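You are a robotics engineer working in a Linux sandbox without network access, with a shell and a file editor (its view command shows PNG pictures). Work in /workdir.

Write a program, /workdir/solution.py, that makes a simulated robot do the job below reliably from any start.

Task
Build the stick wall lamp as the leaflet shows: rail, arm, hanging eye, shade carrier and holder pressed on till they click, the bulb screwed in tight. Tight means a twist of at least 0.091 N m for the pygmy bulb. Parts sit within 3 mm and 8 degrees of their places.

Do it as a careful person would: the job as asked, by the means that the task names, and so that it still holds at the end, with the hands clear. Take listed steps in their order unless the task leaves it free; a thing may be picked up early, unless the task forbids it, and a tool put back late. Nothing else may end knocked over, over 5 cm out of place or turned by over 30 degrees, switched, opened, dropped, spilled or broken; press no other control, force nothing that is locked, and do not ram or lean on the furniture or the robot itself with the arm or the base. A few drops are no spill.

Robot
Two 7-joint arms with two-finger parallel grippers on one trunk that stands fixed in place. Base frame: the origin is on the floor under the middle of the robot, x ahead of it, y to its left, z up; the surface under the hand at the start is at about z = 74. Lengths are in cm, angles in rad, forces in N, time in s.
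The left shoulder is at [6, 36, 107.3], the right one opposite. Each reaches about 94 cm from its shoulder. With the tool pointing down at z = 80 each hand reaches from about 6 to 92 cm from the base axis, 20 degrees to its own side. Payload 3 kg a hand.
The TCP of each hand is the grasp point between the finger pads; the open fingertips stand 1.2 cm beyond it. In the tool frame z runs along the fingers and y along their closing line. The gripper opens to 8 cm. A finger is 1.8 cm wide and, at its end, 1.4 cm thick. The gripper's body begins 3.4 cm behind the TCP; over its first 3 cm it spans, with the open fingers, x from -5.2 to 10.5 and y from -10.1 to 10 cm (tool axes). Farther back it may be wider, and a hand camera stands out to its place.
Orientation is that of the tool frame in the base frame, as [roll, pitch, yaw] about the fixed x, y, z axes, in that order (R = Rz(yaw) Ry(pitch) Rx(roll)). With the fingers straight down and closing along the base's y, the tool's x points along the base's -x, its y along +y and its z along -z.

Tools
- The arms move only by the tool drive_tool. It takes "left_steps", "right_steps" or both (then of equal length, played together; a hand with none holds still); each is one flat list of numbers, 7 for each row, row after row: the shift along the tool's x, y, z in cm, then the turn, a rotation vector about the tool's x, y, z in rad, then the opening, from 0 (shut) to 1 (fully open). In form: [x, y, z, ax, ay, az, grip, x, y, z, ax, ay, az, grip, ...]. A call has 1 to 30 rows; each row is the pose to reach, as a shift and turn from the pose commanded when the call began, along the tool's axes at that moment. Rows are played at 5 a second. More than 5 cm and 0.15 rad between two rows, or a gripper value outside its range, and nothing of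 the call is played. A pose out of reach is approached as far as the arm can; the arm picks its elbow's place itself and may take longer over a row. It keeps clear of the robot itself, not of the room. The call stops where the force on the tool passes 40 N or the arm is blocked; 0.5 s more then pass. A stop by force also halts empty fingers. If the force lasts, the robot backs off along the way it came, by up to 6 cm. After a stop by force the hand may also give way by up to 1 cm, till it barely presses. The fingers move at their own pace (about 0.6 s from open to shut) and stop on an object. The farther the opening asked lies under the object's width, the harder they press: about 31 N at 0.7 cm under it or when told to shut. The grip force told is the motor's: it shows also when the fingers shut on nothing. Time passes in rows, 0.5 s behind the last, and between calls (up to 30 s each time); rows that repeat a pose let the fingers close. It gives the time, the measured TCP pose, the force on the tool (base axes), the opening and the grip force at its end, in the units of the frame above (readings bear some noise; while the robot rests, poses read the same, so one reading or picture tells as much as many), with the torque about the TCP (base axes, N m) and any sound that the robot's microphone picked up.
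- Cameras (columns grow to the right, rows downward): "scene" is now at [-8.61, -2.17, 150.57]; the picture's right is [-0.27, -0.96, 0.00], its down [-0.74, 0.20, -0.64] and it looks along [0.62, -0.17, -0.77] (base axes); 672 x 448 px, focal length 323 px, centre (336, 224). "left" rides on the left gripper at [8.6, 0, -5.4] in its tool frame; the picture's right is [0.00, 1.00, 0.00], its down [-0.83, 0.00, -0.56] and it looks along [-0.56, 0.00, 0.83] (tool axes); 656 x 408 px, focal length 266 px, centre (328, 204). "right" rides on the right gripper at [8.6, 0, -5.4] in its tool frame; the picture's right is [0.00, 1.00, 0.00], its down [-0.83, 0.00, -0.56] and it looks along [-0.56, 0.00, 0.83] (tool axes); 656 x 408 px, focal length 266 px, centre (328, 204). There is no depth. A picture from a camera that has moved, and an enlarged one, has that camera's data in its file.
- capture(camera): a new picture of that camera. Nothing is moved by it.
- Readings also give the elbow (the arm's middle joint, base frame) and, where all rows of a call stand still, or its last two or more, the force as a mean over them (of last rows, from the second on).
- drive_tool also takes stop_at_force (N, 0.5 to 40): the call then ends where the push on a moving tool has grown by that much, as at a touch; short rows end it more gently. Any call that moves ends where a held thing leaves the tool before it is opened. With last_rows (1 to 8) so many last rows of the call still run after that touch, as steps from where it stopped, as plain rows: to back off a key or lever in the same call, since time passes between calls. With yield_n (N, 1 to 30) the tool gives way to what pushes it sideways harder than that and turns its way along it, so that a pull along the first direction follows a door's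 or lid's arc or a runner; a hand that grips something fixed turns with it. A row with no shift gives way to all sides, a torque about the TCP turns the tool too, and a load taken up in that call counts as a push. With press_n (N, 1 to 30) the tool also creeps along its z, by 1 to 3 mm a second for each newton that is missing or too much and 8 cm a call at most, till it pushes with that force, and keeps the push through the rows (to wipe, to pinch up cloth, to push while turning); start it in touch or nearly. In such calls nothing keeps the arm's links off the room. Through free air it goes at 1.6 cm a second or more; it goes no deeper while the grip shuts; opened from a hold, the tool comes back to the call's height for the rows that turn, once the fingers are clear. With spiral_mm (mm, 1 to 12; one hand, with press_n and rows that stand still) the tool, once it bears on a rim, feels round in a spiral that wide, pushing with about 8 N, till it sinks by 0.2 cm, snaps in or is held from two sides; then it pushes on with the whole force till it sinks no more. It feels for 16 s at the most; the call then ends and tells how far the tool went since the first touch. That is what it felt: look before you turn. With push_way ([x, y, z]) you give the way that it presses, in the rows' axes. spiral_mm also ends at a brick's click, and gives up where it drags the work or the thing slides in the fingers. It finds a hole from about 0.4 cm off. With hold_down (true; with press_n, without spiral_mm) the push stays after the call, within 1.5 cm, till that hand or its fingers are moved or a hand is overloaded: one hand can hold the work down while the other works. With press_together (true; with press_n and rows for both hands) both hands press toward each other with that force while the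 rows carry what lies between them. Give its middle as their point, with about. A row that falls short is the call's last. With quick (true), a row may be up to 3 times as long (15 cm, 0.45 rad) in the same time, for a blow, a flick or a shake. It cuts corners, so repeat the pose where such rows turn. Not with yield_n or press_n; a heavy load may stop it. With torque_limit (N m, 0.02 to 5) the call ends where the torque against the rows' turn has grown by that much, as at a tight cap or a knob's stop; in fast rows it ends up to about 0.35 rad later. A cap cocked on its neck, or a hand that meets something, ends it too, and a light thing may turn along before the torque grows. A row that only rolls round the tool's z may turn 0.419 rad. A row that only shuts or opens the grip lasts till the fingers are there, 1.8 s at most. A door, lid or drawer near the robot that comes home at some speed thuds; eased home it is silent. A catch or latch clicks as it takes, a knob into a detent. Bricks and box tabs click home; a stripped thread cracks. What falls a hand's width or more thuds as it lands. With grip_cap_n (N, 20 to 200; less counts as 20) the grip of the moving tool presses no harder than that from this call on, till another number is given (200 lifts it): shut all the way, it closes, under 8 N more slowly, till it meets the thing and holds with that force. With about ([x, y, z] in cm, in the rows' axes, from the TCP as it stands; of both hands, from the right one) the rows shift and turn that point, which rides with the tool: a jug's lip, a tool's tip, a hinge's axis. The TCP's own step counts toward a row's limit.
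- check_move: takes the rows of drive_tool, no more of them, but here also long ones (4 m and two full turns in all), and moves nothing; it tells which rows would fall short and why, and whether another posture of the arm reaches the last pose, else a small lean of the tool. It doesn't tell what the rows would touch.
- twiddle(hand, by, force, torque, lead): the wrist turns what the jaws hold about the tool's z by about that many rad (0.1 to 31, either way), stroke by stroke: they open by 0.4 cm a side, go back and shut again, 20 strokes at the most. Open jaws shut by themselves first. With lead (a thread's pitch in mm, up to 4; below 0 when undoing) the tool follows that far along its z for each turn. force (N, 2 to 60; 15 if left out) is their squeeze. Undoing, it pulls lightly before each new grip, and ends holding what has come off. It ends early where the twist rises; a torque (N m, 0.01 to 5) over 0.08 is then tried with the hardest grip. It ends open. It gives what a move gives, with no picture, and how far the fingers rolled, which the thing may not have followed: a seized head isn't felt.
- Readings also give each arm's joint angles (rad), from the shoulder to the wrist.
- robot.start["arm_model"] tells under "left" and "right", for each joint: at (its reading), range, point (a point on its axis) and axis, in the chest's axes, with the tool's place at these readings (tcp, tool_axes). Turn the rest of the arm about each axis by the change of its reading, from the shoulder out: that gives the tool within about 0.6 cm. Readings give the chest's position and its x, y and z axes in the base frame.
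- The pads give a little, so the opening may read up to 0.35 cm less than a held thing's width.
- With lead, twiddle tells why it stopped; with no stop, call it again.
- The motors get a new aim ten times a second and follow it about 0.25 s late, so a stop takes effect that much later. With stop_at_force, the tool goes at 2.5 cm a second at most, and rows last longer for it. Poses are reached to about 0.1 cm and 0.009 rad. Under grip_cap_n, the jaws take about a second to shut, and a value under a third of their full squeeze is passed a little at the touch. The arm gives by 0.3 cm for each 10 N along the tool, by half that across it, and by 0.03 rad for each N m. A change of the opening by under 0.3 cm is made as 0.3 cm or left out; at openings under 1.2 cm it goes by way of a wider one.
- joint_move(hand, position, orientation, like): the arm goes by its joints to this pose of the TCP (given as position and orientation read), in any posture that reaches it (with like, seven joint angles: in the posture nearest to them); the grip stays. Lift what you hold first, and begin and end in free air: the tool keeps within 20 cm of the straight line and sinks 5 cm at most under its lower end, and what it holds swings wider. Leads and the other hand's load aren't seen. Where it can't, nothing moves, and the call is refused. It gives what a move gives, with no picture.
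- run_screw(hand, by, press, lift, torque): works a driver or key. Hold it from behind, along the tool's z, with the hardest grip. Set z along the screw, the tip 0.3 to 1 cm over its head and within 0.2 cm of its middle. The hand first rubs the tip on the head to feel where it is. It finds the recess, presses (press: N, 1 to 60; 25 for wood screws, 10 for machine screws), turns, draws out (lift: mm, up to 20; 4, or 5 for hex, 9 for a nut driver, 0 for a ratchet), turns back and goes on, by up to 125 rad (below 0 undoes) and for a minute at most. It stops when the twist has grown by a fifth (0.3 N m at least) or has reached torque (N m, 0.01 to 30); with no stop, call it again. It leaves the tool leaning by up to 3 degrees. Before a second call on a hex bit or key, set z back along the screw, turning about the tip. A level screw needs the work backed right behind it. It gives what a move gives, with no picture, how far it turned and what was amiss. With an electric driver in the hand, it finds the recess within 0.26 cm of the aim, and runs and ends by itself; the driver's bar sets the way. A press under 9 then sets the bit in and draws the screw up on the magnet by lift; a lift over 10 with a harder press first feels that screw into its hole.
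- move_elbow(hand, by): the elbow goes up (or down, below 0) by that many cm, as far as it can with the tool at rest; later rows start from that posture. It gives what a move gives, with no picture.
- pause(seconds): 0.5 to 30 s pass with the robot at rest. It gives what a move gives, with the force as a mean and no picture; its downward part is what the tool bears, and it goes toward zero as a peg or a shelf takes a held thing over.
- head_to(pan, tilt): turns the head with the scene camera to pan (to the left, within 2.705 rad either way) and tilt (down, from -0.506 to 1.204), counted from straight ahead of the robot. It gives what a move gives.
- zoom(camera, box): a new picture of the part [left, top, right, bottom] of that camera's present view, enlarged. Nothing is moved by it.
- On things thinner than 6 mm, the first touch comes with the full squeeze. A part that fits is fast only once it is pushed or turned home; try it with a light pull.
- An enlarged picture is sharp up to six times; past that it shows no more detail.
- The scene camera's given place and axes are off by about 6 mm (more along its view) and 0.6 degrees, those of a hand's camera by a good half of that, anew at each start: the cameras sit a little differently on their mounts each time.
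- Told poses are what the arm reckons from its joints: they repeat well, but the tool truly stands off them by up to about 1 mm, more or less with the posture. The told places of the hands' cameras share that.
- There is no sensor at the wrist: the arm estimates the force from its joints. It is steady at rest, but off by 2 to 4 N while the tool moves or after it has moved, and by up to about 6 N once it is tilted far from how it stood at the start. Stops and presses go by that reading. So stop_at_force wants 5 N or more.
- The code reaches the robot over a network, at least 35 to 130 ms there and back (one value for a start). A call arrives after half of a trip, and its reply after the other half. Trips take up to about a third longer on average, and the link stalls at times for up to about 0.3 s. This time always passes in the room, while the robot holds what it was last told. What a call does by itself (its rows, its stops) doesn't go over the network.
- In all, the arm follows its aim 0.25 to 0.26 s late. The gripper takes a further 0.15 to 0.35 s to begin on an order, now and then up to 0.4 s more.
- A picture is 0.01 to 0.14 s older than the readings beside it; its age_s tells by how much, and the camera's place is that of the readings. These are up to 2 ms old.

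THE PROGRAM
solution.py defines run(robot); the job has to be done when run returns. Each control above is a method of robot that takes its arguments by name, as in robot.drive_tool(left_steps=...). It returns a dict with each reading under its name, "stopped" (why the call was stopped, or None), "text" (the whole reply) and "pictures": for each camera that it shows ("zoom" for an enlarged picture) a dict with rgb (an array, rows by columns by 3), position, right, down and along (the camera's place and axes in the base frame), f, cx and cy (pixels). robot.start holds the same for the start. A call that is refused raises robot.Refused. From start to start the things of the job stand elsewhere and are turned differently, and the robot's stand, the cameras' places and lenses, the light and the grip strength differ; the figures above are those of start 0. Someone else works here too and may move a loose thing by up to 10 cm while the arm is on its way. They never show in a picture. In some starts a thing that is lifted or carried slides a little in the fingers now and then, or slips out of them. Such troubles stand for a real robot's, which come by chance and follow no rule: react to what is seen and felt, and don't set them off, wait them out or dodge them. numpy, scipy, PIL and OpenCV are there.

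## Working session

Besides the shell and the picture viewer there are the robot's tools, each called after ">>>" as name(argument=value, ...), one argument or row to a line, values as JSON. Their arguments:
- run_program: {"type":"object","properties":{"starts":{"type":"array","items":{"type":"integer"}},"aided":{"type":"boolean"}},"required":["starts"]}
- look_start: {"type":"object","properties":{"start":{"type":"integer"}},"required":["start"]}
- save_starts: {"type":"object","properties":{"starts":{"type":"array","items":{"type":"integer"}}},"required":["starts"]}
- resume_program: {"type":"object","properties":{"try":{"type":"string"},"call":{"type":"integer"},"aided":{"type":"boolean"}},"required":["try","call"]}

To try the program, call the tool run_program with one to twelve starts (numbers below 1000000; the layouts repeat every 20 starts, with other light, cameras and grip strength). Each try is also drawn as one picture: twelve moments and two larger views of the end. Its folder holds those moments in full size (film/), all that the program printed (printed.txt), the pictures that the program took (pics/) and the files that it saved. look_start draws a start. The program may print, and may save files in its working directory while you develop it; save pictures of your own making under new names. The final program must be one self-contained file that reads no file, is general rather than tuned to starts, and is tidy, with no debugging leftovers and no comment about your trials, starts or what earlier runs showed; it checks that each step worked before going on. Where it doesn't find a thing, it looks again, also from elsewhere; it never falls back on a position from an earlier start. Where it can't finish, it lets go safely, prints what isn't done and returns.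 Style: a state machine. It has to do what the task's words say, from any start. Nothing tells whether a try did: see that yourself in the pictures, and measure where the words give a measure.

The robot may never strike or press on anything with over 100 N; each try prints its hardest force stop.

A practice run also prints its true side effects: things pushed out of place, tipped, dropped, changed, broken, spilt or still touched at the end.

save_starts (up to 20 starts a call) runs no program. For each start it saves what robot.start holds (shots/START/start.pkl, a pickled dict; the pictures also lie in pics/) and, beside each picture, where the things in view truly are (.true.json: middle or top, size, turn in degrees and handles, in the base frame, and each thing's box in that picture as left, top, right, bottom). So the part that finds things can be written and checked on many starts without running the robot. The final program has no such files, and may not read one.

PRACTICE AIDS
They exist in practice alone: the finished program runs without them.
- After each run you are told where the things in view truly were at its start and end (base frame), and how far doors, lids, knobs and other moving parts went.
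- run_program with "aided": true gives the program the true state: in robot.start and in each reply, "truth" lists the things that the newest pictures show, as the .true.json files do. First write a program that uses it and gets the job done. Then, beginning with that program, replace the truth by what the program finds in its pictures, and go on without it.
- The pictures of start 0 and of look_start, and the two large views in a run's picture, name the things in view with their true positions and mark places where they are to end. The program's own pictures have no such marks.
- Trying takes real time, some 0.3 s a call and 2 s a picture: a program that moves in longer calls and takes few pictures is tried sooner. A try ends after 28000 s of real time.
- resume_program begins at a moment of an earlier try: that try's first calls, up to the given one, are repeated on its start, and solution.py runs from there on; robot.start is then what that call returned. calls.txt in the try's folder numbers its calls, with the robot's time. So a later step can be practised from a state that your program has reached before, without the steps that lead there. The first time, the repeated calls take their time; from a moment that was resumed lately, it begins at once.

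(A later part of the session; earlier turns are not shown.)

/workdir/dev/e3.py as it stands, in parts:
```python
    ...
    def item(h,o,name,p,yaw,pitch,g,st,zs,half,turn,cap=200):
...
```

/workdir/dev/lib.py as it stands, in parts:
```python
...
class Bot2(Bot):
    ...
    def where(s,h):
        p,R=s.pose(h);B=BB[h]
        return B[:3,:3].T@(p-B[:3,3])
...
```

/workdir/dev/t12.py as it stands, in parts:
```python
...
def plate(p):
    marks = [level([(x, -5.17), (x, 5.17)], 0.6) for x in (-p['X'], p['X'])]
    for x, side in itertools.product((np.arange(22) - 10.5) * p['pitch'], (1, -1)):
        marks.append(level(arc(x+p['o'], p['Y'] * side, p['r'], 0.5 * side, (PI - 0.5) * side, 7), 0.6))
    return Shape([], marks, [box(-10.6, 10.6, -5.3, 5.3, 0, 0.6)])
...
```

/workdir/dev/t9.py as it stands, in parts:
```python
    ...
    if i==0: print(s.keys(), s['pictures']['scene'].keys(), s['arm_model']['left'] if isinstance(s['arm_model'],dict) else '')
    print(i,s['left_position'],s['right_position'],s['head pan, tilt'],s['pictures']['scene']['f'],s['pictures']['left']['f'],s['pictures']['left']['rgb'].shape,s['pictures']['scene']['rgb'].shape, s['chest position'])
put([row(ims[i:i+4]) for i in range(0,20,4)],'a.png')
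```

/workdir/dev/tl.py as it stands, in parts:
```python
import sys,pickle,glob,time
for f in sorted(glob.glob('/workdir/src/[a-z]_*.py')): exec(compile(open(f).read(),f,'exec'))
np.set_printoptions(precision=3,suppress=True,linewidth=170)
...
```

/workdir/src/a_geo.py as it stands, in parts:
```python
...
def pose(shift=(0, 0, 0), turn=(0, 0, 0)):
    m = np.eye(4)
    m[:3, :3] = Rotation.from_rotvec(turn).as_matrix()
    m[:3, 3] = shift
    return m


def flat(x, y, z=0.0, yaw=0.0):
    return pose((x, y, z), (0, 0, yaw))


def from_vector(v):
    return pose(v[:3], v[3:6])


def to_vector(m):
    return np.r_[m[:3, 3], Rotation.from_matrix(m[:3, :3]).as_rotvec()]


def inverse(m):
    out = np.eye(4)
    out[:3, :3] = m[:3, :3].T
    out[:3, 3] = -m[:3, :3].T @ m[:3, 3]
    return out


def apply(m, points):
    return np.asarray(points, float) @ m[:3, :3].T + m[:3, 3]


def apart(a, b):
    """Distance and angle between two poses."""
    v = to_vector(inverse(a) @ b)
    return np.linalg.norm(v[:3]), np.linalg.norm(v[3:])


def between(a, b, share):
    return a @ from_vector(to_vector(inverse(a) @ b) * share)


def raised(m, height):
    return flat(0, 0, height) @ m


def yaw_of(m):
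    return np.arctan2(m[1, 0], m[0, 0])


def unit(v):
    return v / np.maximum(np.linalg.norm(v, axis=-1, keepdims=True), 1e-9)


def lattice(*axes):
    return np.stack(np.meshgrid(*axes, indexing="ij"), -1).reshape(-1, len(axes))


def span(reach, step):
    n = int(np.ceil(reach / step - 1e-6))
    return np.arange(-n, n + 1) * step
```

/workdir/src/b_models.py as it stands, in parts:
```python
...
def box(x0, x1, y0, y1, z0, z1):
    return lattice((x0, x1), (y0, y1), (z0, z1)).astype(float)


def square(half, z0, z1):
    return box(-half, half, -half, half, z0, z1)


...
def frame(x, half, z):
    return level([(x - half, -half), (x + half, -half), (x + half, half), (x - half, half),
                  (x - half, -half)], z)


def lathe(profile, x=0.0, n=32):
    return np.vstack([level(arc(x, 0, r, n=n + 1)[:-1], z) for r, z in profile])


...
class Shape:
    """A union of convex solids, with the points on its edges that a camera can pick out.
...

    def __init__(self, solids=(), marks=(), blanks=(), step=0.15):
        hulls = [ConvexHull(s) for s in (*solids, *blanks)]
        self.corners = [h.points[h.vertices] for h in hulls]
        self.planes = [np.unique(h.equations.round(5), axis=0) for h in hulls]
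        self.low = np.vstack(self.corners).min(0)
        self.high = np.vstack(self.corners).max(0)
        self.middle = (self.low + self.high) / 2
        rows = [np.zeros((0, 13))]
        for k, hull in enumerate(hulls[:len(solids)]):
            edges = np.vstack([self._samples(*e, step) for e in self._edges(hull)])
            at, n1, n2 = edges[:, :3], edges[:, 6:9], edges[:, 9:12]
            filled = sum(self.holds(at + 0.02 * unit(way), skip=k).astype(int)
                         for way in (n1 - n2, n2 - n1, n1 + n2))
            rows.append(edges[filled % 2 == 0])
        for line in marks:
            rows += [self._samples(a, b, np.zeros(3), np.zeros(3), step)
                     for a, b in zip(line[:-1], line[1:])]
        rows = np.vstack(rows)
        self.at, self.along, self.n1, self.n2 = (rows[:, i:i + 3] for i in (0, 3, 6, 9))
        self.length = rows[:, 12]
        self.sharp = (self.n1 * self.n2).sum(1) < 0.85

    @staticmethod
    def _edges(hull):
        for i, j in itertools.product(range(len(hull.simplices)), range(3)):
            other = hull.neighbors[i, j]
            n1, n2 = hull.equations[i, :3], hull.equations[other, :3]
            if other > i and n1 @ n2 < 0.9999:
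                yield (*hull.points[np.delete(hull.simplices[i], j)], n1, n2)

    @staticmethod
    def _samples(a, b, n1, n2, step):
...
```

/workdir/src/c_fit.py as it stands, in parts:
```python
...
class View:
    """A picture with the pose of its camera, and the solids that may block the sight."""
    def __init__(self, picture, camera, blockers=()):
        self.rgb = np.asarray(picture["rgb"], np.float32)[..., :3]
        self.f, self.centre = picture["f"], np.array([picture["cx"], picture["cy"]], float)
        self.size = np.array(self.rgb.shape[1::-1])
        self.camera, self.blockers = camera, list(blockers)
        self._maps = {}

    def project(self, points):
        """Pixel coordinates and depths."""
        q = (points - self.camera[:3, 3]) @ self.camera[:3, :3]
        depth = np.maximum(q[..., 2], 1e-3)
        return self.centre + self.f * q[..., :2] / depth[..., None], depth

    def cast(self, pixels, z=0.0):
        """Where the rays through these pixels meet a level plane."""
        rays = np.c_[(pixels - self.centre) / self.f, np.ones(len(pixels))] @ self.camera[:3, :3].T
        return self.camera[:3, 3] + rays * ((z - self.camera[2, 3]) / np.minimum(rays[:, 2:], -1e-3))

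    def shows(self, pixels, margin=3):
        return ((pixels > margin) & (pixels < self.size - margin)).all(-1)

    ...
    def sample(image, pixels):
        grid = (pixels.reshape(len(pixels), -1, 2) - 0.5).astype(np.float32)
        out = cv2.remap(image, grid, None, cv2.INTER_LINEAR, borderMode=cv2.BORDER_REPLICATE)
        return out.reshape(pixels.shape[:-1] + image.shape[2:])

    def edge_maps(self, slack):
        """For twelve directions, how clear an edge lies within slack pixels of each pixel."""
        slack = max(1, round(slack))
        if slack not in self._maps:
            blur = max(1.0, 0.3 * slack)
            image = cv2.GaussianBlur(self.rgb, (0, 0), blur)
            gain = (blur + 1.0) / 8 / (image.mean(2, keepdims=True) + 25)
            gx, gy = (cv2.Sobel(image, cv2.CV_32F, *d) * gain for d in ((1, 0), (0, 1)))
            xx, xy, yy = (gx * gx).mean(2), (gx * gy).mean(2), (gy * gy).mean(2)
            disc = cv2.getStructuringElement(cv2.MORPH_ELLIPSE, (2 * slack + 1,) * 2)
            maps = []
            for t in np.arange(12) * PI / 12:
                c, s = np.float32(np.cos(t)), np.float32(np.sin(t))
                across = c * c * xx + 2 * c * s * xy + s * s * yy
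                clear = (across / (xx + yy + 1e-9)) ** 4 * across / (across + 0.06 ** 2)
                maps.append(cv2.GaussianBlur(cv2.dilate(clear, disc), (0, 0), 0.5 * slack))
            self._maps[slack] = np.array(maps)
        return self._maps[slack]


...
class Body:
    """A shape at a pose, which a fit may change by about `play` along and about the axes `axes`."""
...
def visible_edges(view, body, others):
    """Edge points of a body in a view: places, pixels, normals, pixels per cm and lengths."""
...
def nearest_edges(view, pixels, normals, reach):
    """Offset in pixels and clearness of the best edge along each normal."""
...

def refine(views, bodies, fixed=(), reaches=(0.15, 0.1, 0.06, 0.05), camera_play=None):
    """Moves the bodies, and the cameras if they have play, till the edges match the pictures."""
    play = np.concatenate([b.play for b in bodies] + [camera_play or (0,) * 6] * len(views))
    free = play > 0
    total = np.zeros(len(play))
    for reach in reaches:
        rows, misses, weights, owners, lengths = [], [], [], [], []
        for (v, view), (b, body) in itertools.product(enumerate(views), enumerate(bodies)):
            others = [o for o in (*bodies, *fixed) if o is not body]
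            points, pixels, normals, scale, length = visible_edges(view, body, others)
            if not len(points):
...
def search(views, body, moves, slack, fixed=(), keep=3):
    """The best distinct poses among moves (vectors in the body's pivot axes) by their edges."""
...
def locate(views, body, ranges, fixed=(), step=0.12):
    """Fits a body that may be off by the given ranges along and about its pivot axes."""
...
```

View /workdir/v/a.png

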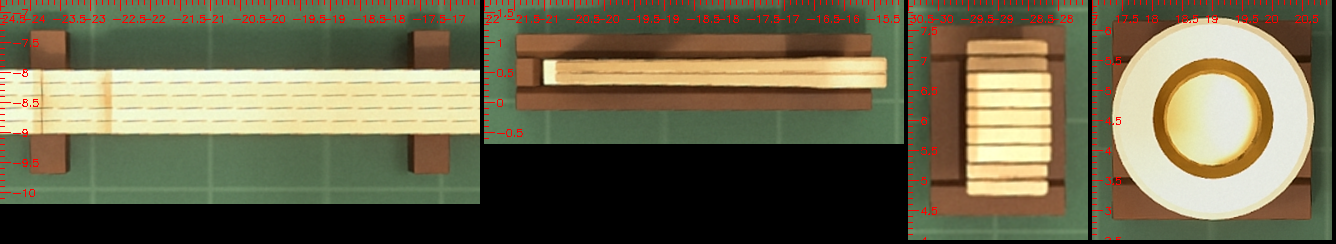

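```bash
cd /workdir/src; python3 - <<'E'
s=open('b_models.py').read()
s=s.replace('''    def __init__(self, solids=(), marks=(), blanks=(), step=0.15):
''','''    def __init__(self, solids=(), marks=(), blanks=(), step=0.15):
        self.source = (solids, marks, blanks)
''')
s=s.replace('''    @staticmethod
    def _edges(hull):''','''    def joined(self, other, at, plain=False):
        """This shape and another one, whose edges are left out if it is plain."""
        solids, marks, blanks = ([apply(at, s) for s in group] for group in other.source)
        added = ([], [], solids + blanks) if plain else (solids, marks, blanks)
        return Shape(*([*mine, *more] for mine, more in zip(self.source, added)))

    @staticmethod
    def _edges(hull):''')
s+='''def hand_boxes(gap):
    """The fingers, palm, camera and wrist in the tool frame."""
    boxes = [box(-2.3, 2.3, -10.1, 10.1, -11, -3.4), box(-5.2, -2.3, -1.8, 1.8, -8.4, -4.4),
             box(2.3, 8.0, -1.5, 1.5, -10.0, -6.5), box(7.4, 11.0, -1.5, 1.5, -8.5, -4.9),
             box(-4.5, 4.5, -4.5, 4.5, -29, -11), box(-3, 3, -9, -4.5, -15, -11)]
    for side in (1, -1):
        face = side * gap / 2
        boxes += [box(-0.92, 0.92, face, face + 1.42 * side, -0.8, 1.2),
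                  box(-1.1, 1.1, face, face + 2.3 * side, -3.4, -0.8)]
    return boxes


def surface_points(boxes, step=1.0):
    points = []
    for corners in boxes:
        low, high = corners.min(0), corners.max(0)
        counts = np.ceil((high - low) / step).astype(int).clip(2) + 1
        grid = lattice(*map(np.linspace, low, high, counts))
        points.append(grid[((grid == low) | (grid == high)).any(1)])
    return np.vstack(points)


@dataclass
class Kind:
    """What is known of a part beforehand.  Its own frame has its origin in the middle of its foot."""
    name: str
    build: object            # makes its shape
    stand: tuple = ()        # solids of the stand that it is kept on
    stand_z: float = 0.0     # height of its foot when on the stand
    turns: int = 1           # it is the same after this share of a full turn
    grips: int = 2           # directions from which the fingers can close on it
    grip: tuple = (0, 0, 0)  # where they do so
    width: float = 0.0       # their gap on it
    room: float = 1.0        # how much farther they open on each side
    squeeze: float = 200     # limit of the grip force
    entry: float = 0.0       # its way from the first possible touch to its place
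    clicks: bool = False
    sight: float = 3.0       # radius of the region about its foot that shows the fit

    def __post_init__(self):
        self.shape = self.build()
        self.stored = self.build(*self.stand) if self.stand else self.shape


PLATE = Kind("back plate", plate_shape)
RAIL = Kind("rail", rail_shape, [box(x - 0.3, x + 0.3, -1.2, 1.2, -0.8, 0) for x in (-3.2, 3.2)], 0.8,
            grip=(0, 0, 1.45), width=0.95, entry=0.85, clicks=True, sight=6.0)
BRACE = Kind("brace", brace_shape, [box(-2.96, 2.96, -0.62, 0.62, 0, 0.8)],
             grip=(1.6, 0, 6.0), width=0.35, room=0.42, entry=0.6, sight=4.0)
ARM = Kind("arm", arm_shape, [box(-1.1, 1.1, -1.57, 1.57, 0, 2.4)], turns=2,
           grip=(0, 0, 9.8), width=1.82, entry=6.45, clicks=True, sight=7.0)
EYE = Kind("hanging eye", eye_shape, grip=(-0.25, 0, 1.55), width=1.12, room=0.7, entry=0.9, clicks=True)
CARRIER = Kind("shade carrier", carrier_shape, turns=4, grips=4,
               grip=(0, 0, 1.8), width=5.71, entry=1.2, clicks=True, sight=4.5)
HOLDER = Kind("holder", holder_shape, [square(1.65, -0.1, 0.9)], 0.1, turns=4, grips=16,
              grip=(0, 0, 3.3), width=2.83, entry=0.95, clicks=True, sight=4.0)
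BULB = Kind("bulb", bulb_shape, [lathe([(1.5, 0), (1.5, 1.7)], n=24)], turns=16, grips=16,
            grip=(0, 0, 4.4), width=2.48, squeeze=20, entry=1.65)
SHADE = Kind("shade", shade_shape, turns=16, grips=16,
             grip=(0, 0, 9.6), width=5.6, squeeze=20, entry=1.0, sight=5.0)
GLASS = Shape(blanks=[lathe([(0.8, 2.3), (1.3, 4.0), (1.3, 5.0), (0.5, 6.4)], n=12)])

# The leaflet's steps: each part with its place on the back plate.
STEPS = [(RAIL, (-1.3, 0, 0.6)), (BRACE, (-6.0, 1.2, 0.6)), (BRACE, (-6.0, -1.2, 0.6)),
         (ARM, (-4.0, 0, 0.65)), (EYE, (-9.8, 0, 0.6)), (CARRIER, (-4.0, 0, 11.25)),
         (HOLDER, (-4.0, 0, 12.95)), (BULB, (-4.0, 0, 15.6)), (SHADE, (-4.0, 0, 12.89))]


'''
open('b_models.py','w').write(s)
s=open('c_fit.py').read()
s=s.replace('''        self.camera, self.blockers = camera, list(blockers)
''','''        self.camera, self.blockers = camera, list(blockers)
        self.play = (0,) * 6
''')
s=s.replace("def refine(views, bodies, fixed=(), reaches=(0.15, 0.1, 0.06, 0.05), camera_play=None):","def refine(views, bodies, fixed=(), reaches=(0.15, 0.1, 0.06, 0.05)):")
s=s.replace("np.concatenate([b.play for b in bodies] + [camera_play or (0,) * 6] * len(views))","np.concatenate([item.play for item in (*bodies, *views)]).astype(float)")
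s=s.replace('''    def edge_maps(self, slack):''','''    def green(self):
        """Where the picture has the colour of the board."""
        r, g, b = np.moveaxis(np.log(cv2.GaussianBlur(self.rgb, (0, 0), 0.7) + 5), -1, 0)
        return (g - r > 0.08) & (g - b > 0.15) & (g - b < 0.6)

    def edge_maps(self, slack):''')
open('c_fit.py','w').write(s)
E
cat > d_board.py <<'E'
# ---------------------------------------------------------------------------- the board and what is on it

BOARD = np.array([37.0, 15.0])      # half its length and width
TABLE_Z, BOARD_THICKNESS = 74.0, 1.9
BOARD_RIM = Shape([box(-37, 37, -15, 15, -0.015, 0)], step=0.5)
VOXEL = 0.3


def camera_pose(picture):
    u, _, v = np.linalg.svd(np.array([picture["right"], picture["down"], picture["along"]], float).T)
    m = pose(picture["position"])
    m[:3, :3] = u @ v
    return m


def find_board(picture):
    """The rough pose of the board in the base frame, or None if it is not wholly in the picture."""
    view = View(picture, camera_pose(picture))
    mask = cv2.morphologyEx(view.green().astype(np.uint8), cv2.MORPH_OPEN, np.ones((3, 3)))
    count, labels, stats, _ = cv2.connectedComponentsWithStats(mask)
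    if count < 2:
        return None
    rows, columns = np.nonzero(labels == 1 + stats[1:, cv2.CC_STAT_AREA].argmax())
    z = TABLE_Z + BOARD_THICKNESS
    points = view.cast(np.c_[columns, rows] + 0.5, z)[:, :2].astype(np.float32)
    centre, sides, angle = cv2.minAreaRect(points)
    if np.abs(np.sort(sides)[::-1] - 2 * BOARD).max() > 3.5:
        return None
    yaw = np.radians(angle if sides[0] > sides[1] else angle + 90)
    return flat(*centre, z, yaw % PI - PI)


def grid_lines(view, reach):
    """Points of the board's grid, with the pixels at which they show and the lines' normals there."""
    across = lattice(np.arange(-35, 36, 2.0), np.arange(-13.5, 14, 1.0), [0.0])
    along = lattice(np.arange(-34.5, 35, 1.0), np.arange(-14, 15, 2.0), [0.0])
    points = np.vstack([across, along])
    ways = np.repeat([(0, 1.0, 0), (1.0, 0, 0)], [len(across), len(along)], axis=0)
    pixels, depth = view.project(points)
    keep = view.shows(pixels, 8) & (depth > 3)
    points, ways, pixels = points[keep], ways[keep], pixels[keep]
    if len(points) < 50:
        return points, pixels, pixels
    run = view.project(points + 0.3 * ways)[0] - pixels
    normals = unit(run[:, ::-1] * (1, -1))
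    scale = 10 * np.abs(((view.project(points + 0.1 * ways[:, [1, 0, 2]])[0] - pixels) * normals).sum(1))
    steps = span(reach + 0.25, 0.02)
    patch = (pixels[:, None] + normals[:, None] * np.outer(scale, steps)[..., None])[:, :, None]
    patch = patch + run[:, None, None] * np.linspace(-1, 1, 7)[:, None]
    width = max(0.05, 0.8 / np.median(scale)) / 0.02
    profile = view.sample(np.log(view.rgb.sum(2) + 10), patch).mean(2).astype(float)
    ridge = -ndimage.gaussian_filter1d(profile, width, axis=1, order=2, mode="nearest", truncate=6) * width ** 2
    rows, k = np.arange(len(points)), ridge[:, 12:-12].argmax(1) + 12
    before, at, after = (ridge[rows, k + d] for d in (-1, 0, 1))
    offset = steps[k] + 0.01 * (before - after) / np.minimum(before - 2 * at + after, -1e-9)
    clean = view.sample(cv2.erode(view.green().astype(np.float32), np.ones((3, 3))), patch).min((1, 2)) > 0.5
    good = clean & (at > 0.008) & (at >= np.maximum(before, after)) & (scale > 3.5)
    return points[good], (pixels + normals * (offset * scale)[:, None])[good], normals[good]


def register(view):
    """Corrects a wide view's camera pose by the board's rim and grid.  Tells whether that worked."""
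    mask = np.repeat(view.green()[..., None] * 200.0, 3, axis=2)
    outline = View({"rgb": mask, "f": view.f, "cx": view.centre[0], "cy": view.centre[1]}, view.camera, view.blockers)
    rim = Body(BOARD_RIM, np.eye(4), (2, 2, 0.5, 0.005, 0.005, 0.05))
    rim.pose = (search([outline], rim, lattice(span(3, 0.3), span(3, 0.3), [0], [0], [0], span(0.04, 0.01)), 0.4)
                or [rim.pose])[0]
    refine([outline], [rim], reaches=(1.2, 0.8, 0.5))
    view.camera = inverse(rim.pose) @ view.camera
    for reach in (0.7, 0.4, 0.2):
        points, pixels, normals = grid_lines(view, reach)
        if len(points) < 150:
            return False
        start = view.camera

        def misses(change):
            view.camera = start @ from_vector(change)
            return ((view.project(points)[0] - pixels) * normals).sum(1)

        left = misses(least_squares(misses, np.zeros(6), loss="soft_l1", f_scale=0.3).x)
    return np.median(np.abs(left)) < 0.4


def calibrate(told, true, board):
    """The board's pose in the base frame and the camera's offset, from told and true camera poses."""
    def misses(x):
        each = [to_vector(inverse(board @ from_vector(x[:6]) @ b) @ a @ from_vector(x[6:])) for a, b in zip(told, true)]
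        return np.r_[(np.array(each) / ((0.04,) * 3 + (0.001,) * 3)).ravel(), x[6:] / ((0.4,) * 3 + (0.006,) * 3)]

    fit = least_squares(misses, np.zeros(12), loss="soft_l1")
    return board @ from_vector(fit.x[:6]), from_vector(fit.x[6:]), np.abs(fit.fun).max()


def carve(views):
    """A voxel map over the board: 1 where a thing may be, 0 where the board shows through."""
    axes = span(BOARD[0], VOXEL), span(BOARD[1], VOXEL), (np.arange(24) + 0.5) * VOXEL
    points = lattice(*axes)
    free, hidden = np.zeros(len(points), bool), np.zeros(len(points), int)
    for view in views:
        pixels, depth = view.project(points)
        index = np.nonzero(view.shows(pixels) & (depth > 3))[0]
        u, v = pixels[index].astype(int).T
        green = cv2.erode(view.green().astype(np.uint8), np.ones((2, 2)))[v, u] > 0
        free[index[green]] = True
        hidden[index] += (np.abs(view.cast(pixels[index])[:, :2]) < BOARD - 0.3).all(1)
    return np.where(free, 0, np.where(hidden > 1, 1, 0.3)).astype(np.float32).reshape([len(a) for a in axes])


def match(volume, shape, rest, keep=4):
    """The best (score, pose) of a shape in the voxel map, lying as `rest` has it and turned any way."""
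    corners = apply(rest, np.vstack(shape.corners))
    centre = np.r_[(corners.min(0) + corners.max(0))[:2] / 2, 0]
    radius = np.linalg.norm((corners - centre)[:, :2], axis=1).max()
    low, high = corners.min(0) - 1.2, corners.max(0) + 1.2
    low[2], high[2] = 0.1, min(high[2], volume.shape[2] * VOXEL - 0.01)
    cloud = np.random.default_rng(0).uniform(low, high, (6000, 3))
    distance = shape.distance(apply(inverse(rest), cloud))
    inner, outer = cloud[distance < 0][:120], cloud[(distance > 0.5) & (distance < 1.2)][:200]
    weights = np.r_[np.full(len(inner), 1 / len(inner)), np.full(len(outer), -1 / len(outer))].astype(np.float32)
    pad = int((radius + 2) / VOXEL) + 2
    layers = np.ascontiguousarray(np.pad(volume, ((pad, pad), (pad, pad), (0, 0))).transpose(2, 0, 1))
    nx, ny = volume.shape[:2]
    best, best_yaw = np.full((nx, ny), -1, np.float32), np.zeros((nx, ny))
    for yaw in np.linspace(0, 2 * PI, 4 * int(np.ceil(PI * radius / 0.9)), endpoint=False):
        cells = apply(flat(0, 0, 0, yaw), np.vstack([inner, outer]) - centre) / VOXEL + (pad + 0.5, pad + 0.5, 0)
        score = np.zeros((nx, ny), np.float32)
        for (i, j, k), weight in zip(cells.astype(int), weights):
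            score += weight * layers[k, i:i + nx, j:j + ny]
        best_yaw[score > best] = yaw
        best = np.maximum(best, score)
    found = []
    for _ in range(keep):
        i, j = np.unravel_index(best.argmax(), best.shape)
        at = flat((i - nx // 2) * VOXEL, (j - ny // 2) * VOXEL, 0, best_yaw[i, j])
        found.append((float(best[i, j]), at @ pose(-centre) @ rest))
        best[max(0, i - 7):i + 8, max(0, j - 7):j + 8] = -1
    return found


E
cat > e_hand.py <<'E'
# ---------------------------------------------------------------------------- the hands

DOWN = pose(turn=(0, PI, 0))
OPEN = 8.0


class Trouble(Exception):
    """Something did not go as planned."""


def tool_pose(point, yaw, pitch=0.0):
    """Fingers down, the camera looking along the yaw; pitch swings the camera's sight downward."""
    return flat(*point, yaw) @ pose(turn=(0, pitch, 0)) @ DOWN


class Link:
    """The robot's controls, with the newest readings and the clicks that were heard."""

    def __init__(self, robot):
        self.robot, self.readings, self.clicks = robot, dict(robot.start), 0

    def __call__(self, control, **arguments):
        try:
            reply = getattr(self.robot, control)(**arguments)
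        except self.robot.Refused as refusal:
            raise Trouble(f"{control} was refused: {refusal}") from refusal
        if "left_position" in reply:
            self.readings = reply
        self.clicks += str(reply.get("heard")).count("snap")
        return reply


class Hand:
    def __init__(self, link, side):
        self.link, self.side = link, side
        self.sign = 1 if side == "left" else -1
        self.board = np.eye(4)       # the board in the base frame, as this arm reckons
        self.offset = np.eye(4)      # the camera's true pose against its told one
        self.aim = self.reading()    # the pose last commanded, in the base frame
        self.opening = self.gap
        self.load = None             # what it holds, as a body in the tool frame
        picture = link.readings["pictures"][side]
        self.mount = inverse(self.aim) @ camera_pose(picture)
        self.lens = {key: picture[key] for key in ("rgb", "f", "cx", "cy")}

    def reading(self):
        m = pose(self.link.readings[self.side + "_position"])
        m[:3, :3] = Rotation.from_euler("xyz", self.link.readings[self.side + "_orientation"]).as_matrix()
        return m

    @property
    def tool(self):
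        return inverse(self.board) @ self.reading()

    @property
    def gap(self):
        return self.link.readings[self.side + "_finger_gap"]

    @property
    def push(self):
        """The force with which the tool bears down."""
        return self.link.readings[self.side + "_force"][2]

    def body(self, with_camera=True):
        boxes = hand_boxes(self.gap)
        return Body(Shape(blanks=boxes if with_camera else boxes[:2] + boxes[6:]), self.tool)

    def swing(self, tool):
        """The tool's yaw from this hand's middle posture, counted outward."""
        middle = PI / 2 - 0.6 * self.sign
        across = tool[:3, 1]
        return -self.sign * ((np.arctan2(-across[0], across[1]) - middle + PI) % (2 * PI) - PI)

    def rows(self, steps, opening):
        return [float(x) for step in steps for x in (*step, np.clip(opening / OPEN, 0, 1))]

    def play(self, steps, **options):
        """Plays rows, given as vectors from the commanded pose, and keeps track of that pose."""
        reply = self.link("drive_tool", **{self.side + "_steps": self.rows(steps, self.opening)}, **options)
        self.aim = self.aim @ from_vector(steps[-1])
        if reply["stopped"] or "press_n" in options:
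            self.aim = self.reading()
        return reply

    def move(self, goal, speed=3.0, **options):
        """Goes straight to a pose, gently at both ends, at about `speed` cm a row."""
        while True:
            way = to_vector(inverse(self.aim) @ self.board @ goal)
            count = max(1, int(np.ceil(max(np.linalg.norm(way[:3]) / speed, np.linalg.norm(way[3:]) / 0.09))))
            shares = (1 - np.cos(np.linspace(0, PI, min(count, 29) + 2)[1:])) / 2 * min(1, 29 / count)
            reply = self.play(np.outer(shares, way), **options)
            if reply["stopped"] or count <= 29:
                break
        distance, angle = apart(self.aim, self.reading())
        self.aim = between(self.aim, self.reading(), 1.0 if distance > 0.15 or angle > 0.015 else 0.3)
        return reply

    def go(self, goal, speed=3.0):
        """A move through free air, which has to arrive."""
        for _ in range(2):
            stopped = self.move(goal, speed)["stopped"]
            distance, angle = apart(self.tool, goal)
            if stopped:
                raise Trouble(f"the {self.side} hand was stopped: {stopped}")
            if distance < 0.3 and angle < 0.03:
                return
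        raise Trouble(f"the {self.side} hand fell short by {distance:.1f} cm and {angle:.2f} rad")

    def feel(self, shift, force, pace=0.25):
        """Shifts the tool along the board's axes till it meets the force.  Tells whether it did."""
        way = np.r_[(inverse(self.aim) @ self.board)[:3, :3] @ shift, 0, 0, 0]
        count = int(np.clip(np.ceil(np.linalg.norm(shift) / pace), 1, 30))
        return bool(self.play(np.outer(np.arange(1, count + 1) / count, way), stop_at_force=force)["stopped"])

    def set_gap(self, gap, squeeze=200):
        self.opening = min(gap, OPEN)
        self.play(np.zeros((2, 6)), grip_cap_n=squeeze)

    def reaches(self, *goals):
        steps = [to_vector(inverse(self.aim) @ self.board @ goal) for goal in goals]
        reply = self.link("check_move", **{self.side + "_steps": self.rows(steps, self.opening)})
        return not reply.get(self.side + " hand would fall short")

    def facing(self, point, distance, yaw, pitch):
        """The tool pose at which the camera has the point in the middle of its picture."""
        tool = tool_pose((0, 0, 0), yaw, pitch)
        tool[:3, 3] = point - apply(tool @ self.mount, (0, 0, distance))
        return tool

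    def view(self, picture):
        return View(picture, inverse(self.board) @ camera_pose(picture) @ self.offset, [self.body(False)])

    def look(self, points):
        """An enlarged picture that takes in these points."""
        whole = View(self.lens, self.tool @ self.mount @ self.offset)
        pixels = whole.project(np.asarray(points, float))[0].clip(0, whole.size)
        half = whole.size / 2 * np.clip((np.ptp(pixels, axis=0) / whole.size).max(), 1 / 6, 1)
        centre = ((pixels.min(0) + pixels.max(0)) / 2).clip(half, whole.size - half)
        corners = [int(round(x)) for x in (*(centre - half), *(centre + half))]
        return self.view(self.link("zoom", camera=self.side, box=corners)["pictures"]["zoom"])


def clearance(points, bodies, limit=5.0):
    """The least distance of the points from the bodies, the board and the leaflet's side of the table."""
    y, z = points[:, 1], points[:, 2]
    behind = np.maximum(BOARD[1] + 1.5 + 0.3 * z - y, z - 26)
    least = min(limit, z.min(), behind.min())
    for body in bodies:
        local = apply(inverse(body.pose), points)
        near = ((local > body.shape.low - least) & (local < body.shape.high + least)).all(1)
        if near.any():
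            least = min(least, body.shape.distance(local[near]).min())
        if least <= 0:
            break
    return least


E
grep -n "fall short" -r /workdir/runs/011_start0/printed.txt | cut -c1-900
```

```text
9:{'stopped': None, 'text': 'left hand would fall short: row 1 (row 1: joint 2, 7 at its end (1 is at the shoulder); short by 0.1 cm and 0.052 rad; another posture of the arm reaches the last pose)', 'left hand would fall short': 'row 1 (row 1: joint 2, 7 at its end (1 is at the shoulder); short by 0.1 cm and 0.052 rad; another posture of the arm reaches the last pose)', 'truth': [{'name': 'slatted back plate', 'centre': [52.9, -13.6, 76.6], 'size': [21.3, 11.3, 1.5], 'yaw': -92.0, 'tilt': 0, 'foot_top_z': [75.9, 77.4]}, {'name': 'triangle brace', 'centre': [52.2, 5.0, 79.1], 'size': [5.0, 0.4, 6.5], 'yaw': -92.0, 'tilt': 0, 'foot_top_z': [75.9, 82.4]}, {'name': 'triangle brace', 'centre': [59.1, 4.7, 79.1], 'size': [5.0, 0.4, 6.5], 'yaw': -92.0, 'tilt': 0, 'foot_top_z': [75.9, 82.4]}, {'name': 'drum shade', 'centre': [55.1, -43.2, 81.6], 'size': [5.6, 5.6, 11.4], 'yaw': -92.0, 'tilt': 0
```

```bash
cd /workdir/src; cat > f_job.py <<'E'
# ---------------------------------------------------------------------------- the job

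@dataclass
class Item:
    """A part that lies about, on its stand or not."""
    kind: Kind
    pose: np.ndarray
    stored: bool

    def body(self, play=(0,) * 6):
        return Body(self.kind.stored if self.stored else self.kind.shape, self.pose, play)


@dataclass
class Progress:
    """What is known of the work so far."""
    step: int = 0
    plate: np.ndarray = None
    lamp: Shape = PLATE.shape
    items: list = field(default_factory=list)
    stands: list = field(default_factory=list)
    item: Item = None
    worker: str = "left"
    grasp: np.ndarray = None
    tries: int = 0


LEVEL_PLAY = (1, 1, 0.03, 0, 0, 0.2)


class Job:
    """The state machine.  Each state is a method that returns the next one."""

    def __init__(self, robot):
        self.link = Link(robot)
        self.hands = {side: Hand(self.link, side) for side in ("left", "right")}
        self.now = Progress()

    def run(self):
        state = self.survey
        while state:
            state = state()

    # ---- helpers

    @property
    def kind(self):
        return STEPS[self.now.step][0]

    @property
    def home(self):
        return self.now.plate @ pose(STEPS[self.now.step][1])

    @property
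    def worker(self):
        return self.hands[self.now.worker]

    def other(self, hand):
        return self.hands["right" if hand.side == "left" else "left"]

    def obstacles(self, but=None):
        now = self.now
        bodies = [item.body() for item in now.items if item is not but] + now.stands
        bodies += [Body(GLASS, item.pose) for item in now.items if item.kind is BULB and item is not but]
        return bodies + ([Body(now.lamp, now.plate)] if now.plate is not None else [])

    def travel(self, hand, goal, margin=2.0):
        """Goes up, across and down, as low as the things on the way allow."""
        points = surface_points(hand_boxes(hand.gap), 1.5)
        if hand.load:
            points = np.vstack([points, apply(hand.load.pose, surface_points(hand.load.shape.corners))])
        bodies = self.obstacles() + [self.other(hand).body()]
        start = hand.tool
        for height in np.arange(max(start[2, 3], goal[2, 3]), 48, 1.5):
            route = [raised(end, height - end[2, 3]) for end in (start, goal)]
            if abs(hand.swing(start) - hand.swing(goal)) > 2.4:
                route.insert(1, tool_pose((route[0] + route[1])[:3, 3] / 2, PI / 2 - 0.6 * hand.sign))
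            if all(clearance(apply(between(a, b, share), points), bodies) > margin
                   for a, b in zip(route, route[1:]) for share in np.linspace(0, 1, 16)):
                break
        else:
            raise Trouble(f"no free way for the {hand.side} hand")
        for stop in route:
            if apart(stop, hand.tool)[0] > 0.3 or apart(stop, hand.tool)[1] > 0.02:
                hand.go(stop)
        if apart(goal, hand.tool)[0] > 0.3:
            hand.go(goal, 2.0)

    def park(self, hand):
        self.travel(hand, tool_pose((-26 * hand.sign, -4, 30), PI / 2 - 0.6 * hand.sign))

    def settle(self):
        self.link("pause", seconds=0.6)

    def scan(self, hand):
        """Wide views of this hand's half of the board, which also calibrate its camera."""
        told, views = [], []
        tallest = max([b.pose[2, 3] + b.shape.high[2] for b in self.obstacles()], default=0)
        distance = 29 + 1.25 * max(0, tallest - 12)
        for x, turn, pitch in ((23, 0.0, 0.0), (23, 0.8, 0.15), (13, -0.5, 0.6), (18, -1.4, 0.1)):
            self.travel(hand, hand.facing((-x * hand.sign, 0, 0), distance, PI / 2 + turn * hand.sign, pitch))
            self.settle()
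            picture = self.link("capture", camera=hand.side)["pictures"][hand.side]
            view = hand.view(picture)
            if register(view):
                told.append(camera_pose(picture))
                views.append(view)
        if len(views) < 3:
            raise Trouble("the board's grid was not made out")
        hand.board, hand.offset, misfit = calibrate(told, [v.camera for v in views], hand.board)
        log('calib', hand.side, len(views), to_vector(hand.board), to_vector(hand.offset), misfit)
        if misfit > 12:
            raise Trouble("the views of the board disagree")
        return views

    def twins(self, item):
        """The poses that a rough look cannot tell from the item's."""
        middle = pose(item.kind.shape.middle * (1, 1, 0))
        flips = (0, PI) if item.kind.turns == 1 else (0,)
        return [item.pose @ middle @ flat(0, 0, 0, flip) @ inverse(middle) for flip in flips]

    def pin_down(self, views, item, reach, flips=True):
        """The best fit of an item to the views."""
        shape = item.body().shape
        turn = min(0.4, 2 * reach / np.linalg.norm((shape.high - shape.low)[:2]))
        fits = [locate(views, Body(shape, start, LEVEL_PLAY), (reach, reach, 0, 0, 0, turn))
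                for start in (self.twins(item) if flips else [item.pose])]
        return max(fits, key=lambda fit: fit.support)

    def plan_grasp(self, item):
        """The hand and the grasp, in the part's frame, that leave the most room at both ends."""
        kind, options = item.kind, []
        hand = self.hands["left" if item.pose[0, 3] < self.now.plate[0, 3] else "right"]
        points = surface_points(hand_boxes(min(OPEN, kind.width + 2 * kind.room))[:6])
        bodies = self.obstacles(item)
        for k, pitch in itertools.product(range(kind.grips), (0, 0.15, -0.15, 0.3, -0.3, 0.45, -0.45)):
            grasp = tool_pose(kind.grip, 2 * PI * k / kind.grips, pitch)
            home = self.nearest_home(item.pose)
            ends = (item.pose @ grasp, home @ grasp)
            swings = np.array([hand.swing(end) for end in ends])
            if np.abs(swings).max() < 2.0:
                room = min(clearance(apply(raised(end, up), points), bodies, 1.6) for end in ends for up in (0, 2, 4))
                options.append((4 * room - 3 * abs(pitch) - 0.5 * np.abs(swings - 0.8).mean(), room, grasp, ends))
        for _, room, grasp, ends in sorted(options, key=lambda option: -option[0])[:6]:
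            if room > 0.3 and hand.reaches(*ends):
                log('grasp', hand.side, 'room', room, 'swing', hand.swing(ends[0]), 'tilt', np.arccos(-grasp[2, 2]))
                return hand.side, grasp
        raise Trouble(f"no free grasp on the {kind.name}")

    def nearest_home(self, at):
        homes = [self.home @ flat(0, 0, 0, 2 * PI * k / self.kind.turns) for k in range(self.kind.turns)]
        return min(homes, key=lambda home: apart(home, at)[1])

    def fit_region(self):
        """Points that bound what has to be seen to fit the present part."""
        r = self.kind.sight
        if self.kind is ARM:
            return apply(self.home, box(-4, 3, -2, 2, 0, 11))
        return apply(self.home, box(-r, r, -0.5 * r, 0.5 * r, -1, 3.5))

    def post_watcher(self, work):
        """Puts the free hand where its camera sees the place from the far side."""
        hand = self.other(self.worker)
        spot = self.fit_region().mean(0)
        points = surface_points(hand_boxes(hand.gap), 1.5)
        busy = Body(Shape(blanks=hand_boxes(OPEN)), raised(work, self.kind.entry + 0.7))
        rise = 0.45 if spot[2] < 8 else 0.22
        for distance, aside, lift in itertools.product((25, 30), (0.55, 0.8, 0.3, -0.5), (0, 0.2)):
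            goal = hand.facing(spot, distance, PI / 2 - hand.sign * (PI / 2 - aside), rise + lift - 0.97)
            cloud = apply(goal, points)
            if clearance(cloud, self.obstacles()) > 2.5 and clearance(cloud, [busy], 6) > 4 and hand.reaches(goal):
                log('watch', distance, aside, lift)
                return self.travel(hand, goal)
        raise Trouble("no place for the watching hand")

    def sight_lamp(self, views, reach, fixed=()):
        axes = pose(self.home[:3, 3])
        lamp = Body(self.now.lamp, self.now.plate, (1, 1, 0.1, 0.003, 0.003, 0.2), axes)
        return locate(views, lamp, (reach, reach, 0, 0, 0, reach / 8), fixed)

    def measure(self):
        """Fits the held part and the lamp to the pictures of both hands.  Tells whether both were seen."""
        hand = self.worker
        self.settle()
        tool = hand.tool
        held = Body(hand.load.shape, tool @ hand.load.pose, (1, 0.1, 1, 0.02, 0.3, 0.3 if self.kind.grips > 4 else 0.02), tool)
        region = np.vstack([self.fit_region(), apply(held.pose, box(*np.c_[held.shape.low, held.shape.high].ravel()).clip(None, (9, 9, 4)))])
        own, far = views = [hand.look(region), self.other(hand).look(region)]
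        far.blockers.append(hand.body())
        own.blockers.append(self.other(hand).body())
        lamp = self.sight_lamp(views, 0.6, [held])
        far.play = (0.15, 0.15, 0.15, 0.003, 0.003, 0.003)
        refine(views, [lamp], [held], (0.25, 0.15, 0.1))
        far.play = (0,) * 6
        held = locate(views, held, (0.6, 0, 0.6, 0, 0.12, 0), [lamp])
        far.play = (0.05, 0.05, 0.05, 0.002, 0.002, 0.002)
        refine(views, [lamp, held], (), (0.1, 0.07, 0.05))
        show(self.kind.name, views, [lamp, held])
        log('measure: slid', to_vector(inverse(tool) @ held.pose @ inverse(hand.load.pose)), 'sup %.2f/%.0f' % (held.support, held.seen),
            'lamp', to_vector(lamp.pose), 'sup %.2f/%.0f' % (lamp.support, lamp.seen))
        if min(held.support, lamp.support) < 0.35:
            return False
        hand.load.pose = inverse(tool) @ held.pose
        self.now.plate = lamp.pose
        return True

    def seat_pose(self):
        """The tool pose that has the held part in its place."""
        hand = self.worker
        return self.nearest_home(hand.tool @ hand.load.pose) @ inverse(hand.load.pose)

    def offset(self):
        """Where the held part stands from its place."""
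        at = self.worker.tool @ self.worker.load.pose
        return to_vector(inverse(self.nearest_home(at)) @ at)

    # ---- states

    def survey(self):
        """Finds the board, calibrates the hand cameras and finds the plate and the parts."""
        now = self.now
        board = find_board(self.link("capture", camera="scene")["pictures"]["scene"])
        if board is None:
            raise Trouble("the board was not found")
        for hand in self.hands.values():
            hand.board = board
        views = []
        for hand in self.hands.values():
            self.park(self.other(hand))
            views += self.scan(hand)
        volume = carve(views)
        now.items = []
        for kind in [PLATE] + list({id(kind): kind for kind, _ in STEPS}.values()):
            found = match(volume, kind.stored, flat(0, 0, kind.stand_z))
            log(kind.name, [(round(s, 2), to_vector(p)[[0, 1, 5]].round(1).tolist()) for s, p in found])
            for score, at in found[:2 if kind is BRACE else 1]:
                item = Item(kind, at, True)
                fit = self.pin_down(views, item, 0.5)
                log('   ', to_vector(fit.pose), fit.support)
                item.pose = fit.pose
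                if kind is PLATE:
                    now.plate = fit.pose
                else:
                    now.items.append(item)
        return self.approach

    def approach(self):
        """Goes over the next part and looks at it closely."""
        now, kind = self.now, self.kind
        log('=====', kind.name, self.link.readings['t'])
        item = now.item = min((i for i in now.items if i.kind is kind), key=lambda i: -i.pose[1, 3])
        now.worker, now.grasp = self.plan_grasp(item)
        hand = self.worker
        hand.set_gap(kind.width + 2 * kind.room)
        self.travel(hand, raised(item.pose @ now.grasp, 4), 1.2)
        self.post_watcher(self.nearest_home(item.pose) @ now.grasp)
        self.settle()
        shape = item.body().shape
        view = hand.look(apply(item.pose, box(*np.c_[shape.low - 0.8, shape.high + 0.8].ravel())))
        fit = self.pin_down([view], item, 0.5, False)
        show(kind.name, [view], [fit])
        log('sight', to_vector(fit.pose), fit.support)
        item.pose = fit.pose
        return self.pick

    def pick(self):
        now, kind, hand = self.now, self.kind, self.worker
        item = now.item
        goal = item.pose @ now.grasp
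        hand.go(raised(goal, 3))
        if hand.feel(goal[:3, 3] - hand.tool[:3, 3], 8, 0.5):
            raise Trouble(f"the fingers met something at the {kind.name}")
        hand.set_gap(0, kind.squeeze)
        log('gap', hand.gap, 'at', to_vector(inverse(goal) @ hand.tool))
        if abs(hand.gap - kind.width) > 0.25:
            raise Trouble(f"the fingers did not close on the {kind.name}")
        hand.load = Body(kind.shape, inverse(hand.tool) @ item.pose)
        hand.load.pose[1, 3] = 0
        now.items.remove(item)
        if item.stored and kind.stand:
            now.stands.append(Body(Shape(blanks=kind.stand), item.pose))
        hand.go(raised(hand.tool, 3.5), 1.0)
        return self.carry

    def carry(self):
        self.travel(self.worker, raised(self.seat_pose(), self.kind.entry + 1.0), 1.0)
        return self.align

    def align(self):
        hand, kind = self.worker, self.kind
        for _ in range(3):
            if not self.measure():
                raise Trouble("not seen")
            off = self.offset()
            log('off', off)
            hand.go(raised(self.seat_pose(), kind.entry + 0.35), 0.5)
            if np.abs(off[:2]).max() < 0.3 and np.abs(off[3:]).max() < 0.03:
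                break
        return self.insert

    def insert(self):
        hand, kind = self.worker, self.kind
        log('before', self.offset())
        way = self.seat_pose()[:3, 3] - hand.tool[:3, 3]
        met = hand.feel(way * (1 + 0.3 / np.linalg.norm(way)), 6, 0.2)
        log('in', met, self.offset(), hand.link.readings[hand.side + '_force'], self.link.clicks)
        return self.press if kind.clicks else self.release

    def press(self):
        hand = self.worker
        for force in (15, 24, 32):
            clicks = self.link.clicks
            met = hand.feel(np.array([0, 0, -1.5]), force, 0.1)
            log('press', force, met, self.offset(), hand.link.readings[hand.side + '_force'], self.link.clicks)
            if self.link.clicks > clicks:
                break
        return self.release

    def release(self):
        now, hand, kind = self.now, self.worker, self.kind
        home = self.nearest_home(hand.tool @ hand.load.pose)
        hand.set_gap(kind.width + 2 * kind.room)
        hand.load = None
        hand.go(raised(hand.tool, 3.5), 1.0)
        self.settle()
        region = self.fit_region()
        own, far = views = [hand.look(region), self.other(hand).look(region)]
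        far.blockers.append(hand.body())
        part = Body(kind.shape, home, (.3, .3, 1, .05, .05, .1))
        lamp = self.sight_lamp(views, 0.6, [part])
        far.play = (0.15, 0.15, 0.15, 0.003, 0.003, 0.003)
        refine(views, [lamp], [part], (0.25, 0.15, 0.1))
        far.play = (0,) * 6
        part.pose = lamp.pose @ inverse(now.plate) @ home
        part = locate(views, part, (.2, .2, .8, 0, 0, 0), [lamp])
        refine(views, [lamp, part], (), (0.1, 0.07, 0.05))
        now.plate = lamp.pose
        show(kind.name + ' done', views, [lamp, part])
        log('placed', to_vector(inverse(self.nearest_home(part.pose)) @ part.pose), 'sup %.2f' % part.support, 'lamp', to_vector(lamp.pose), '%.2f' % lamp.support)
        now.lamp = now.lamp.joined(kind.shape, inverse(now.plate) @ self.nearest_home(part.pose), kind is BRACE)
        now.step += 1
        return self.approach if now.step < 7 else None


def run(robot):
    Job(robot).run()
E
cat > ../dev/dbg.py <<'E'


# ======================= development hooks
import pickle, base64, zlib, time, sys, traceback
np.set_printoptions(precision=3, suppress=True, linewidth=200)
_N = [0]; _CALLS = [0]
def log(*a): print(*a)
def _overlay(view, bodies):
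    im = np.ascontiguousarray(view.rgb.astype(np.uint8))
    for b in bodies:
        P, px, n, sc, L = visible_edges(view, b, [o for o in bodies if o is not b])
        if not len(P): continue
        off, cl = nearest_edges(view, px, n, max(1.5, 0.06 * np.median(sc)))
        for p, o, c, s in zip(px, off, cl, sc):
            col = (0, 0, 255) if c > .3 and abs(o / s) < .03 else (255, 0, 0) if c > .3 else (255, 0, 255)
            cv2.circle(im, tuple(int(x) for x in (p - .5) * 16), 14, col, -1, cv2.LINE_AA, 4)
    return im[::-1, ::-1]
def show(name, views, bodies):
    _N[0] += 1
    cv2.imwrite('o%02d_%s.jpg' % (_N[0], name.replace(' ', '_')), np.hstack([_overlay(v, bodies) for v in views])[..., ::-1], [1, 92])
_KINDS = {k.name: k for k in [PLATE] + [s[0] for s in STEPS]}
class _P(pickle.Pickler):
    def persistent_id(self, o):
        if isinstance(o, Kind): return ('k', o.name)
        if isinstance(o, Shape):
            for k in _KINDS.values():
                if o is k.shape: return ('s', k.name)
            return ('n', o.source)
        if isinstance(o, (Body, Item, Progress)):
            return ('o', type(o).__name__, id(o), dict(o.__dict__))
class _U(pickle.Unpickler):
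    seen = {}
    def persistent_load(self, p):
        if p[0] == 'k': return _KINDS[p[1]]
        if p[0] == 's': return _KINDS[p[1]].shape
        if p[0] == 'n': return Shape(*p[1])
        if p[2] not in self.seen:
            cls = globals()[p[1]]; o = cls.__new__(cls)
            if p[1] == 'Progress': o.__init__()
            o.__dict__.update(p[3]); self.seen[p[2]] = o
        return self.seen[p[2]]
_call0 = Link.__call__
def _call(self, control, **a):
    _CALLS[0] += 1
    r = _call0(self, control, **a)
    if r.get('heard'): print('   heard', r['heard'])
    if r.get('stopped') and 'changed by as much' not in r['stopped']: print('   stopped', r['stopped'][:250])
    if control == 'check_move' and ('row' in r['text'] or _CALLS[0] < 60): print('   check', r['text'][:160], [k for k in r if 'short' in k])
    return r
Link.__call__ = _call
def _wrap(name):
    f = getattr(Job, name)
    def g(self):
        d = dict(state=name, now=self.now, calls=_CALLS[0], clicks=self.link.clicks, hands={s: {k: v for k, v in h.__dict__.items() if k not in ('link', 'lens')} for s, h in self.hands.items()})
        with open('st_%03d_%d_%s.pkl' % (_CALLS[0], self.now.step, name), 'wb') as fh: _P(fh).dump(d)
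        return f(self)
    g.__name__ = name
    setattr(Job, name, g)
_src = [n for n in Job.__dict__ if callable(Job.__dict__[n])]
for _n in _src[_src.index('survey'):]:
    if Job.__dict__[_n].__code__.co_argcount == 1: _wrap(_n)
RESUME = None
def run(robot):
    import io
    t0 = time.time()
    if RESUME:
        d = _U(io.BytesIO(zlib.decompress(base64.b64decode(RESUME)))).load()
        pics = {s: dict(rgb=np.zeros((408, 656, 3), np.uint8), f=266.2, cx=328, cy=204, position=[0, 0, 0], right=[1, 0, 0], down=[0, 1, 0], along=[0, 0, 1]) for s in ('left', 'right')}
        st = dict(robot.start if 'left_position' in robot.start else robot.pause(seconds=0.5)); st['pictures'] = pics
        class R:
            start = st
            def __getattr__(s, n): return getattr(robot, n)
        job = Job(R()); job.now = d['now']; _CALLS[0] = d['calls'] + ('left_position' not in robot.start); job.link.clicks = d['clicks']
        for s, h in job.hands.items(): h.__dict__.update(d['hands'][s])
        first = getattr(job, d['state']); real = job.survey
        def once():
            job.survey = real
            return first()
        job.survey = once
    else:
        job = Job(robot)
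    try: job.run()
    except Exception: traceback.print_exc(file=sys.stdout, limit=-3)
    print('real time %.0f cpu %.0f' % (time.time() - t0, time.process_time()))
E
cat > ../dev/build.py <<'E'
import sys,glob,base64,zlib
src=''.join(open(f).read() for f in sorted(glob.glob('/workdir/src/[a-z]_*.py')))
dbg=open('/workdir/dev/dbg.py').read()
for a in sys.argv[1:]:
    if a.endswith('.pkl'): dbg=dbg.replace('RESUME = None','RESUME = %r'%base64.b64encode(zlib.compress(open(a,'rb').read())))
    elif a.endswith('.py'): dbg+=open(a).read()
open('/workdir/solution.py','w').write(src+dbg)
E
cd ..; python3 dev/build.py; python3 - <<'E'
import pickle,time,sys
sys.path.insert(0,'.')
t=time.time()
import solution as s
print(time.time()-t)
import json
for i in range(20):
    st=pickle.load(open(f'shots/{i}/start.pkl','rb')); B=s.find_board(st['pictures']['scene'])
    t=[x for x in json.load(open(f'shots/{i}/pics/000_scene.true.json'))['things'] if 'board' in x['name']][0]
    print(i,None if B is None else ((B[:2,3]-t['centre'][:2]).round(1),round(s.np.degrees(s.yaw_of(B))-t['yaw'],1)),end='; ')
E
```

```text
1.3451628684997559
0 (array([ 0.7, -0.3]), np.float64(-0.7)); 1 (array([-0.2,  1.7]), np.float64(0.2)); 2 (array([ 0.9, -0.4]), np.float64(-1.3)); 3 (array([-0.4,  0.5]), np.float64(0.1)); 4 (array([-1.1,  0.6]), np.float64(0.6)); 5 (array([-0.5,  0.9]), np.float64(-0.3)); 6 (array([-1.4,  1.2]), np.float64(0.3)); 7 (array([-0.1,  0.4]), np.float64(0.6)); 8 (array([0.2, 0.4]), np.float64(0.5)); 9 (array([1.4, 0.3]), np.float64(0.6)); 10 (array([0.3, 0.1]), np.float64(-0.5)); 11 (array([0.1, 0.5]), np.float64(-0.4)); 12 (array([-0.8, -0. ]), np.float64(-0.9)); 13 (array([ 0.5, -0.1]), np.float64(0.2)); 14 (array([ 0.5, -0.2]), np.float64(0.3)); 15 (array([ 1.2, -0.4]), np.float64(0.2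)); 16 (array([-1.8,  1. ]), np.float64(0.3)); 17 (array([ 0.6, -0.5]), np.float64(-0.1)); 18 (array([-0.9, -0. ]), np.float64(-0.3)); 19 (array([0.8, 0.2]), np.float64(-0.1)); 
```

```bash
cd /workdir; sed -i 's/^@dataclass$/@dataclass(eq=False)/' src/*.py; python3 dev/build.py
```

```text
(no output)
```

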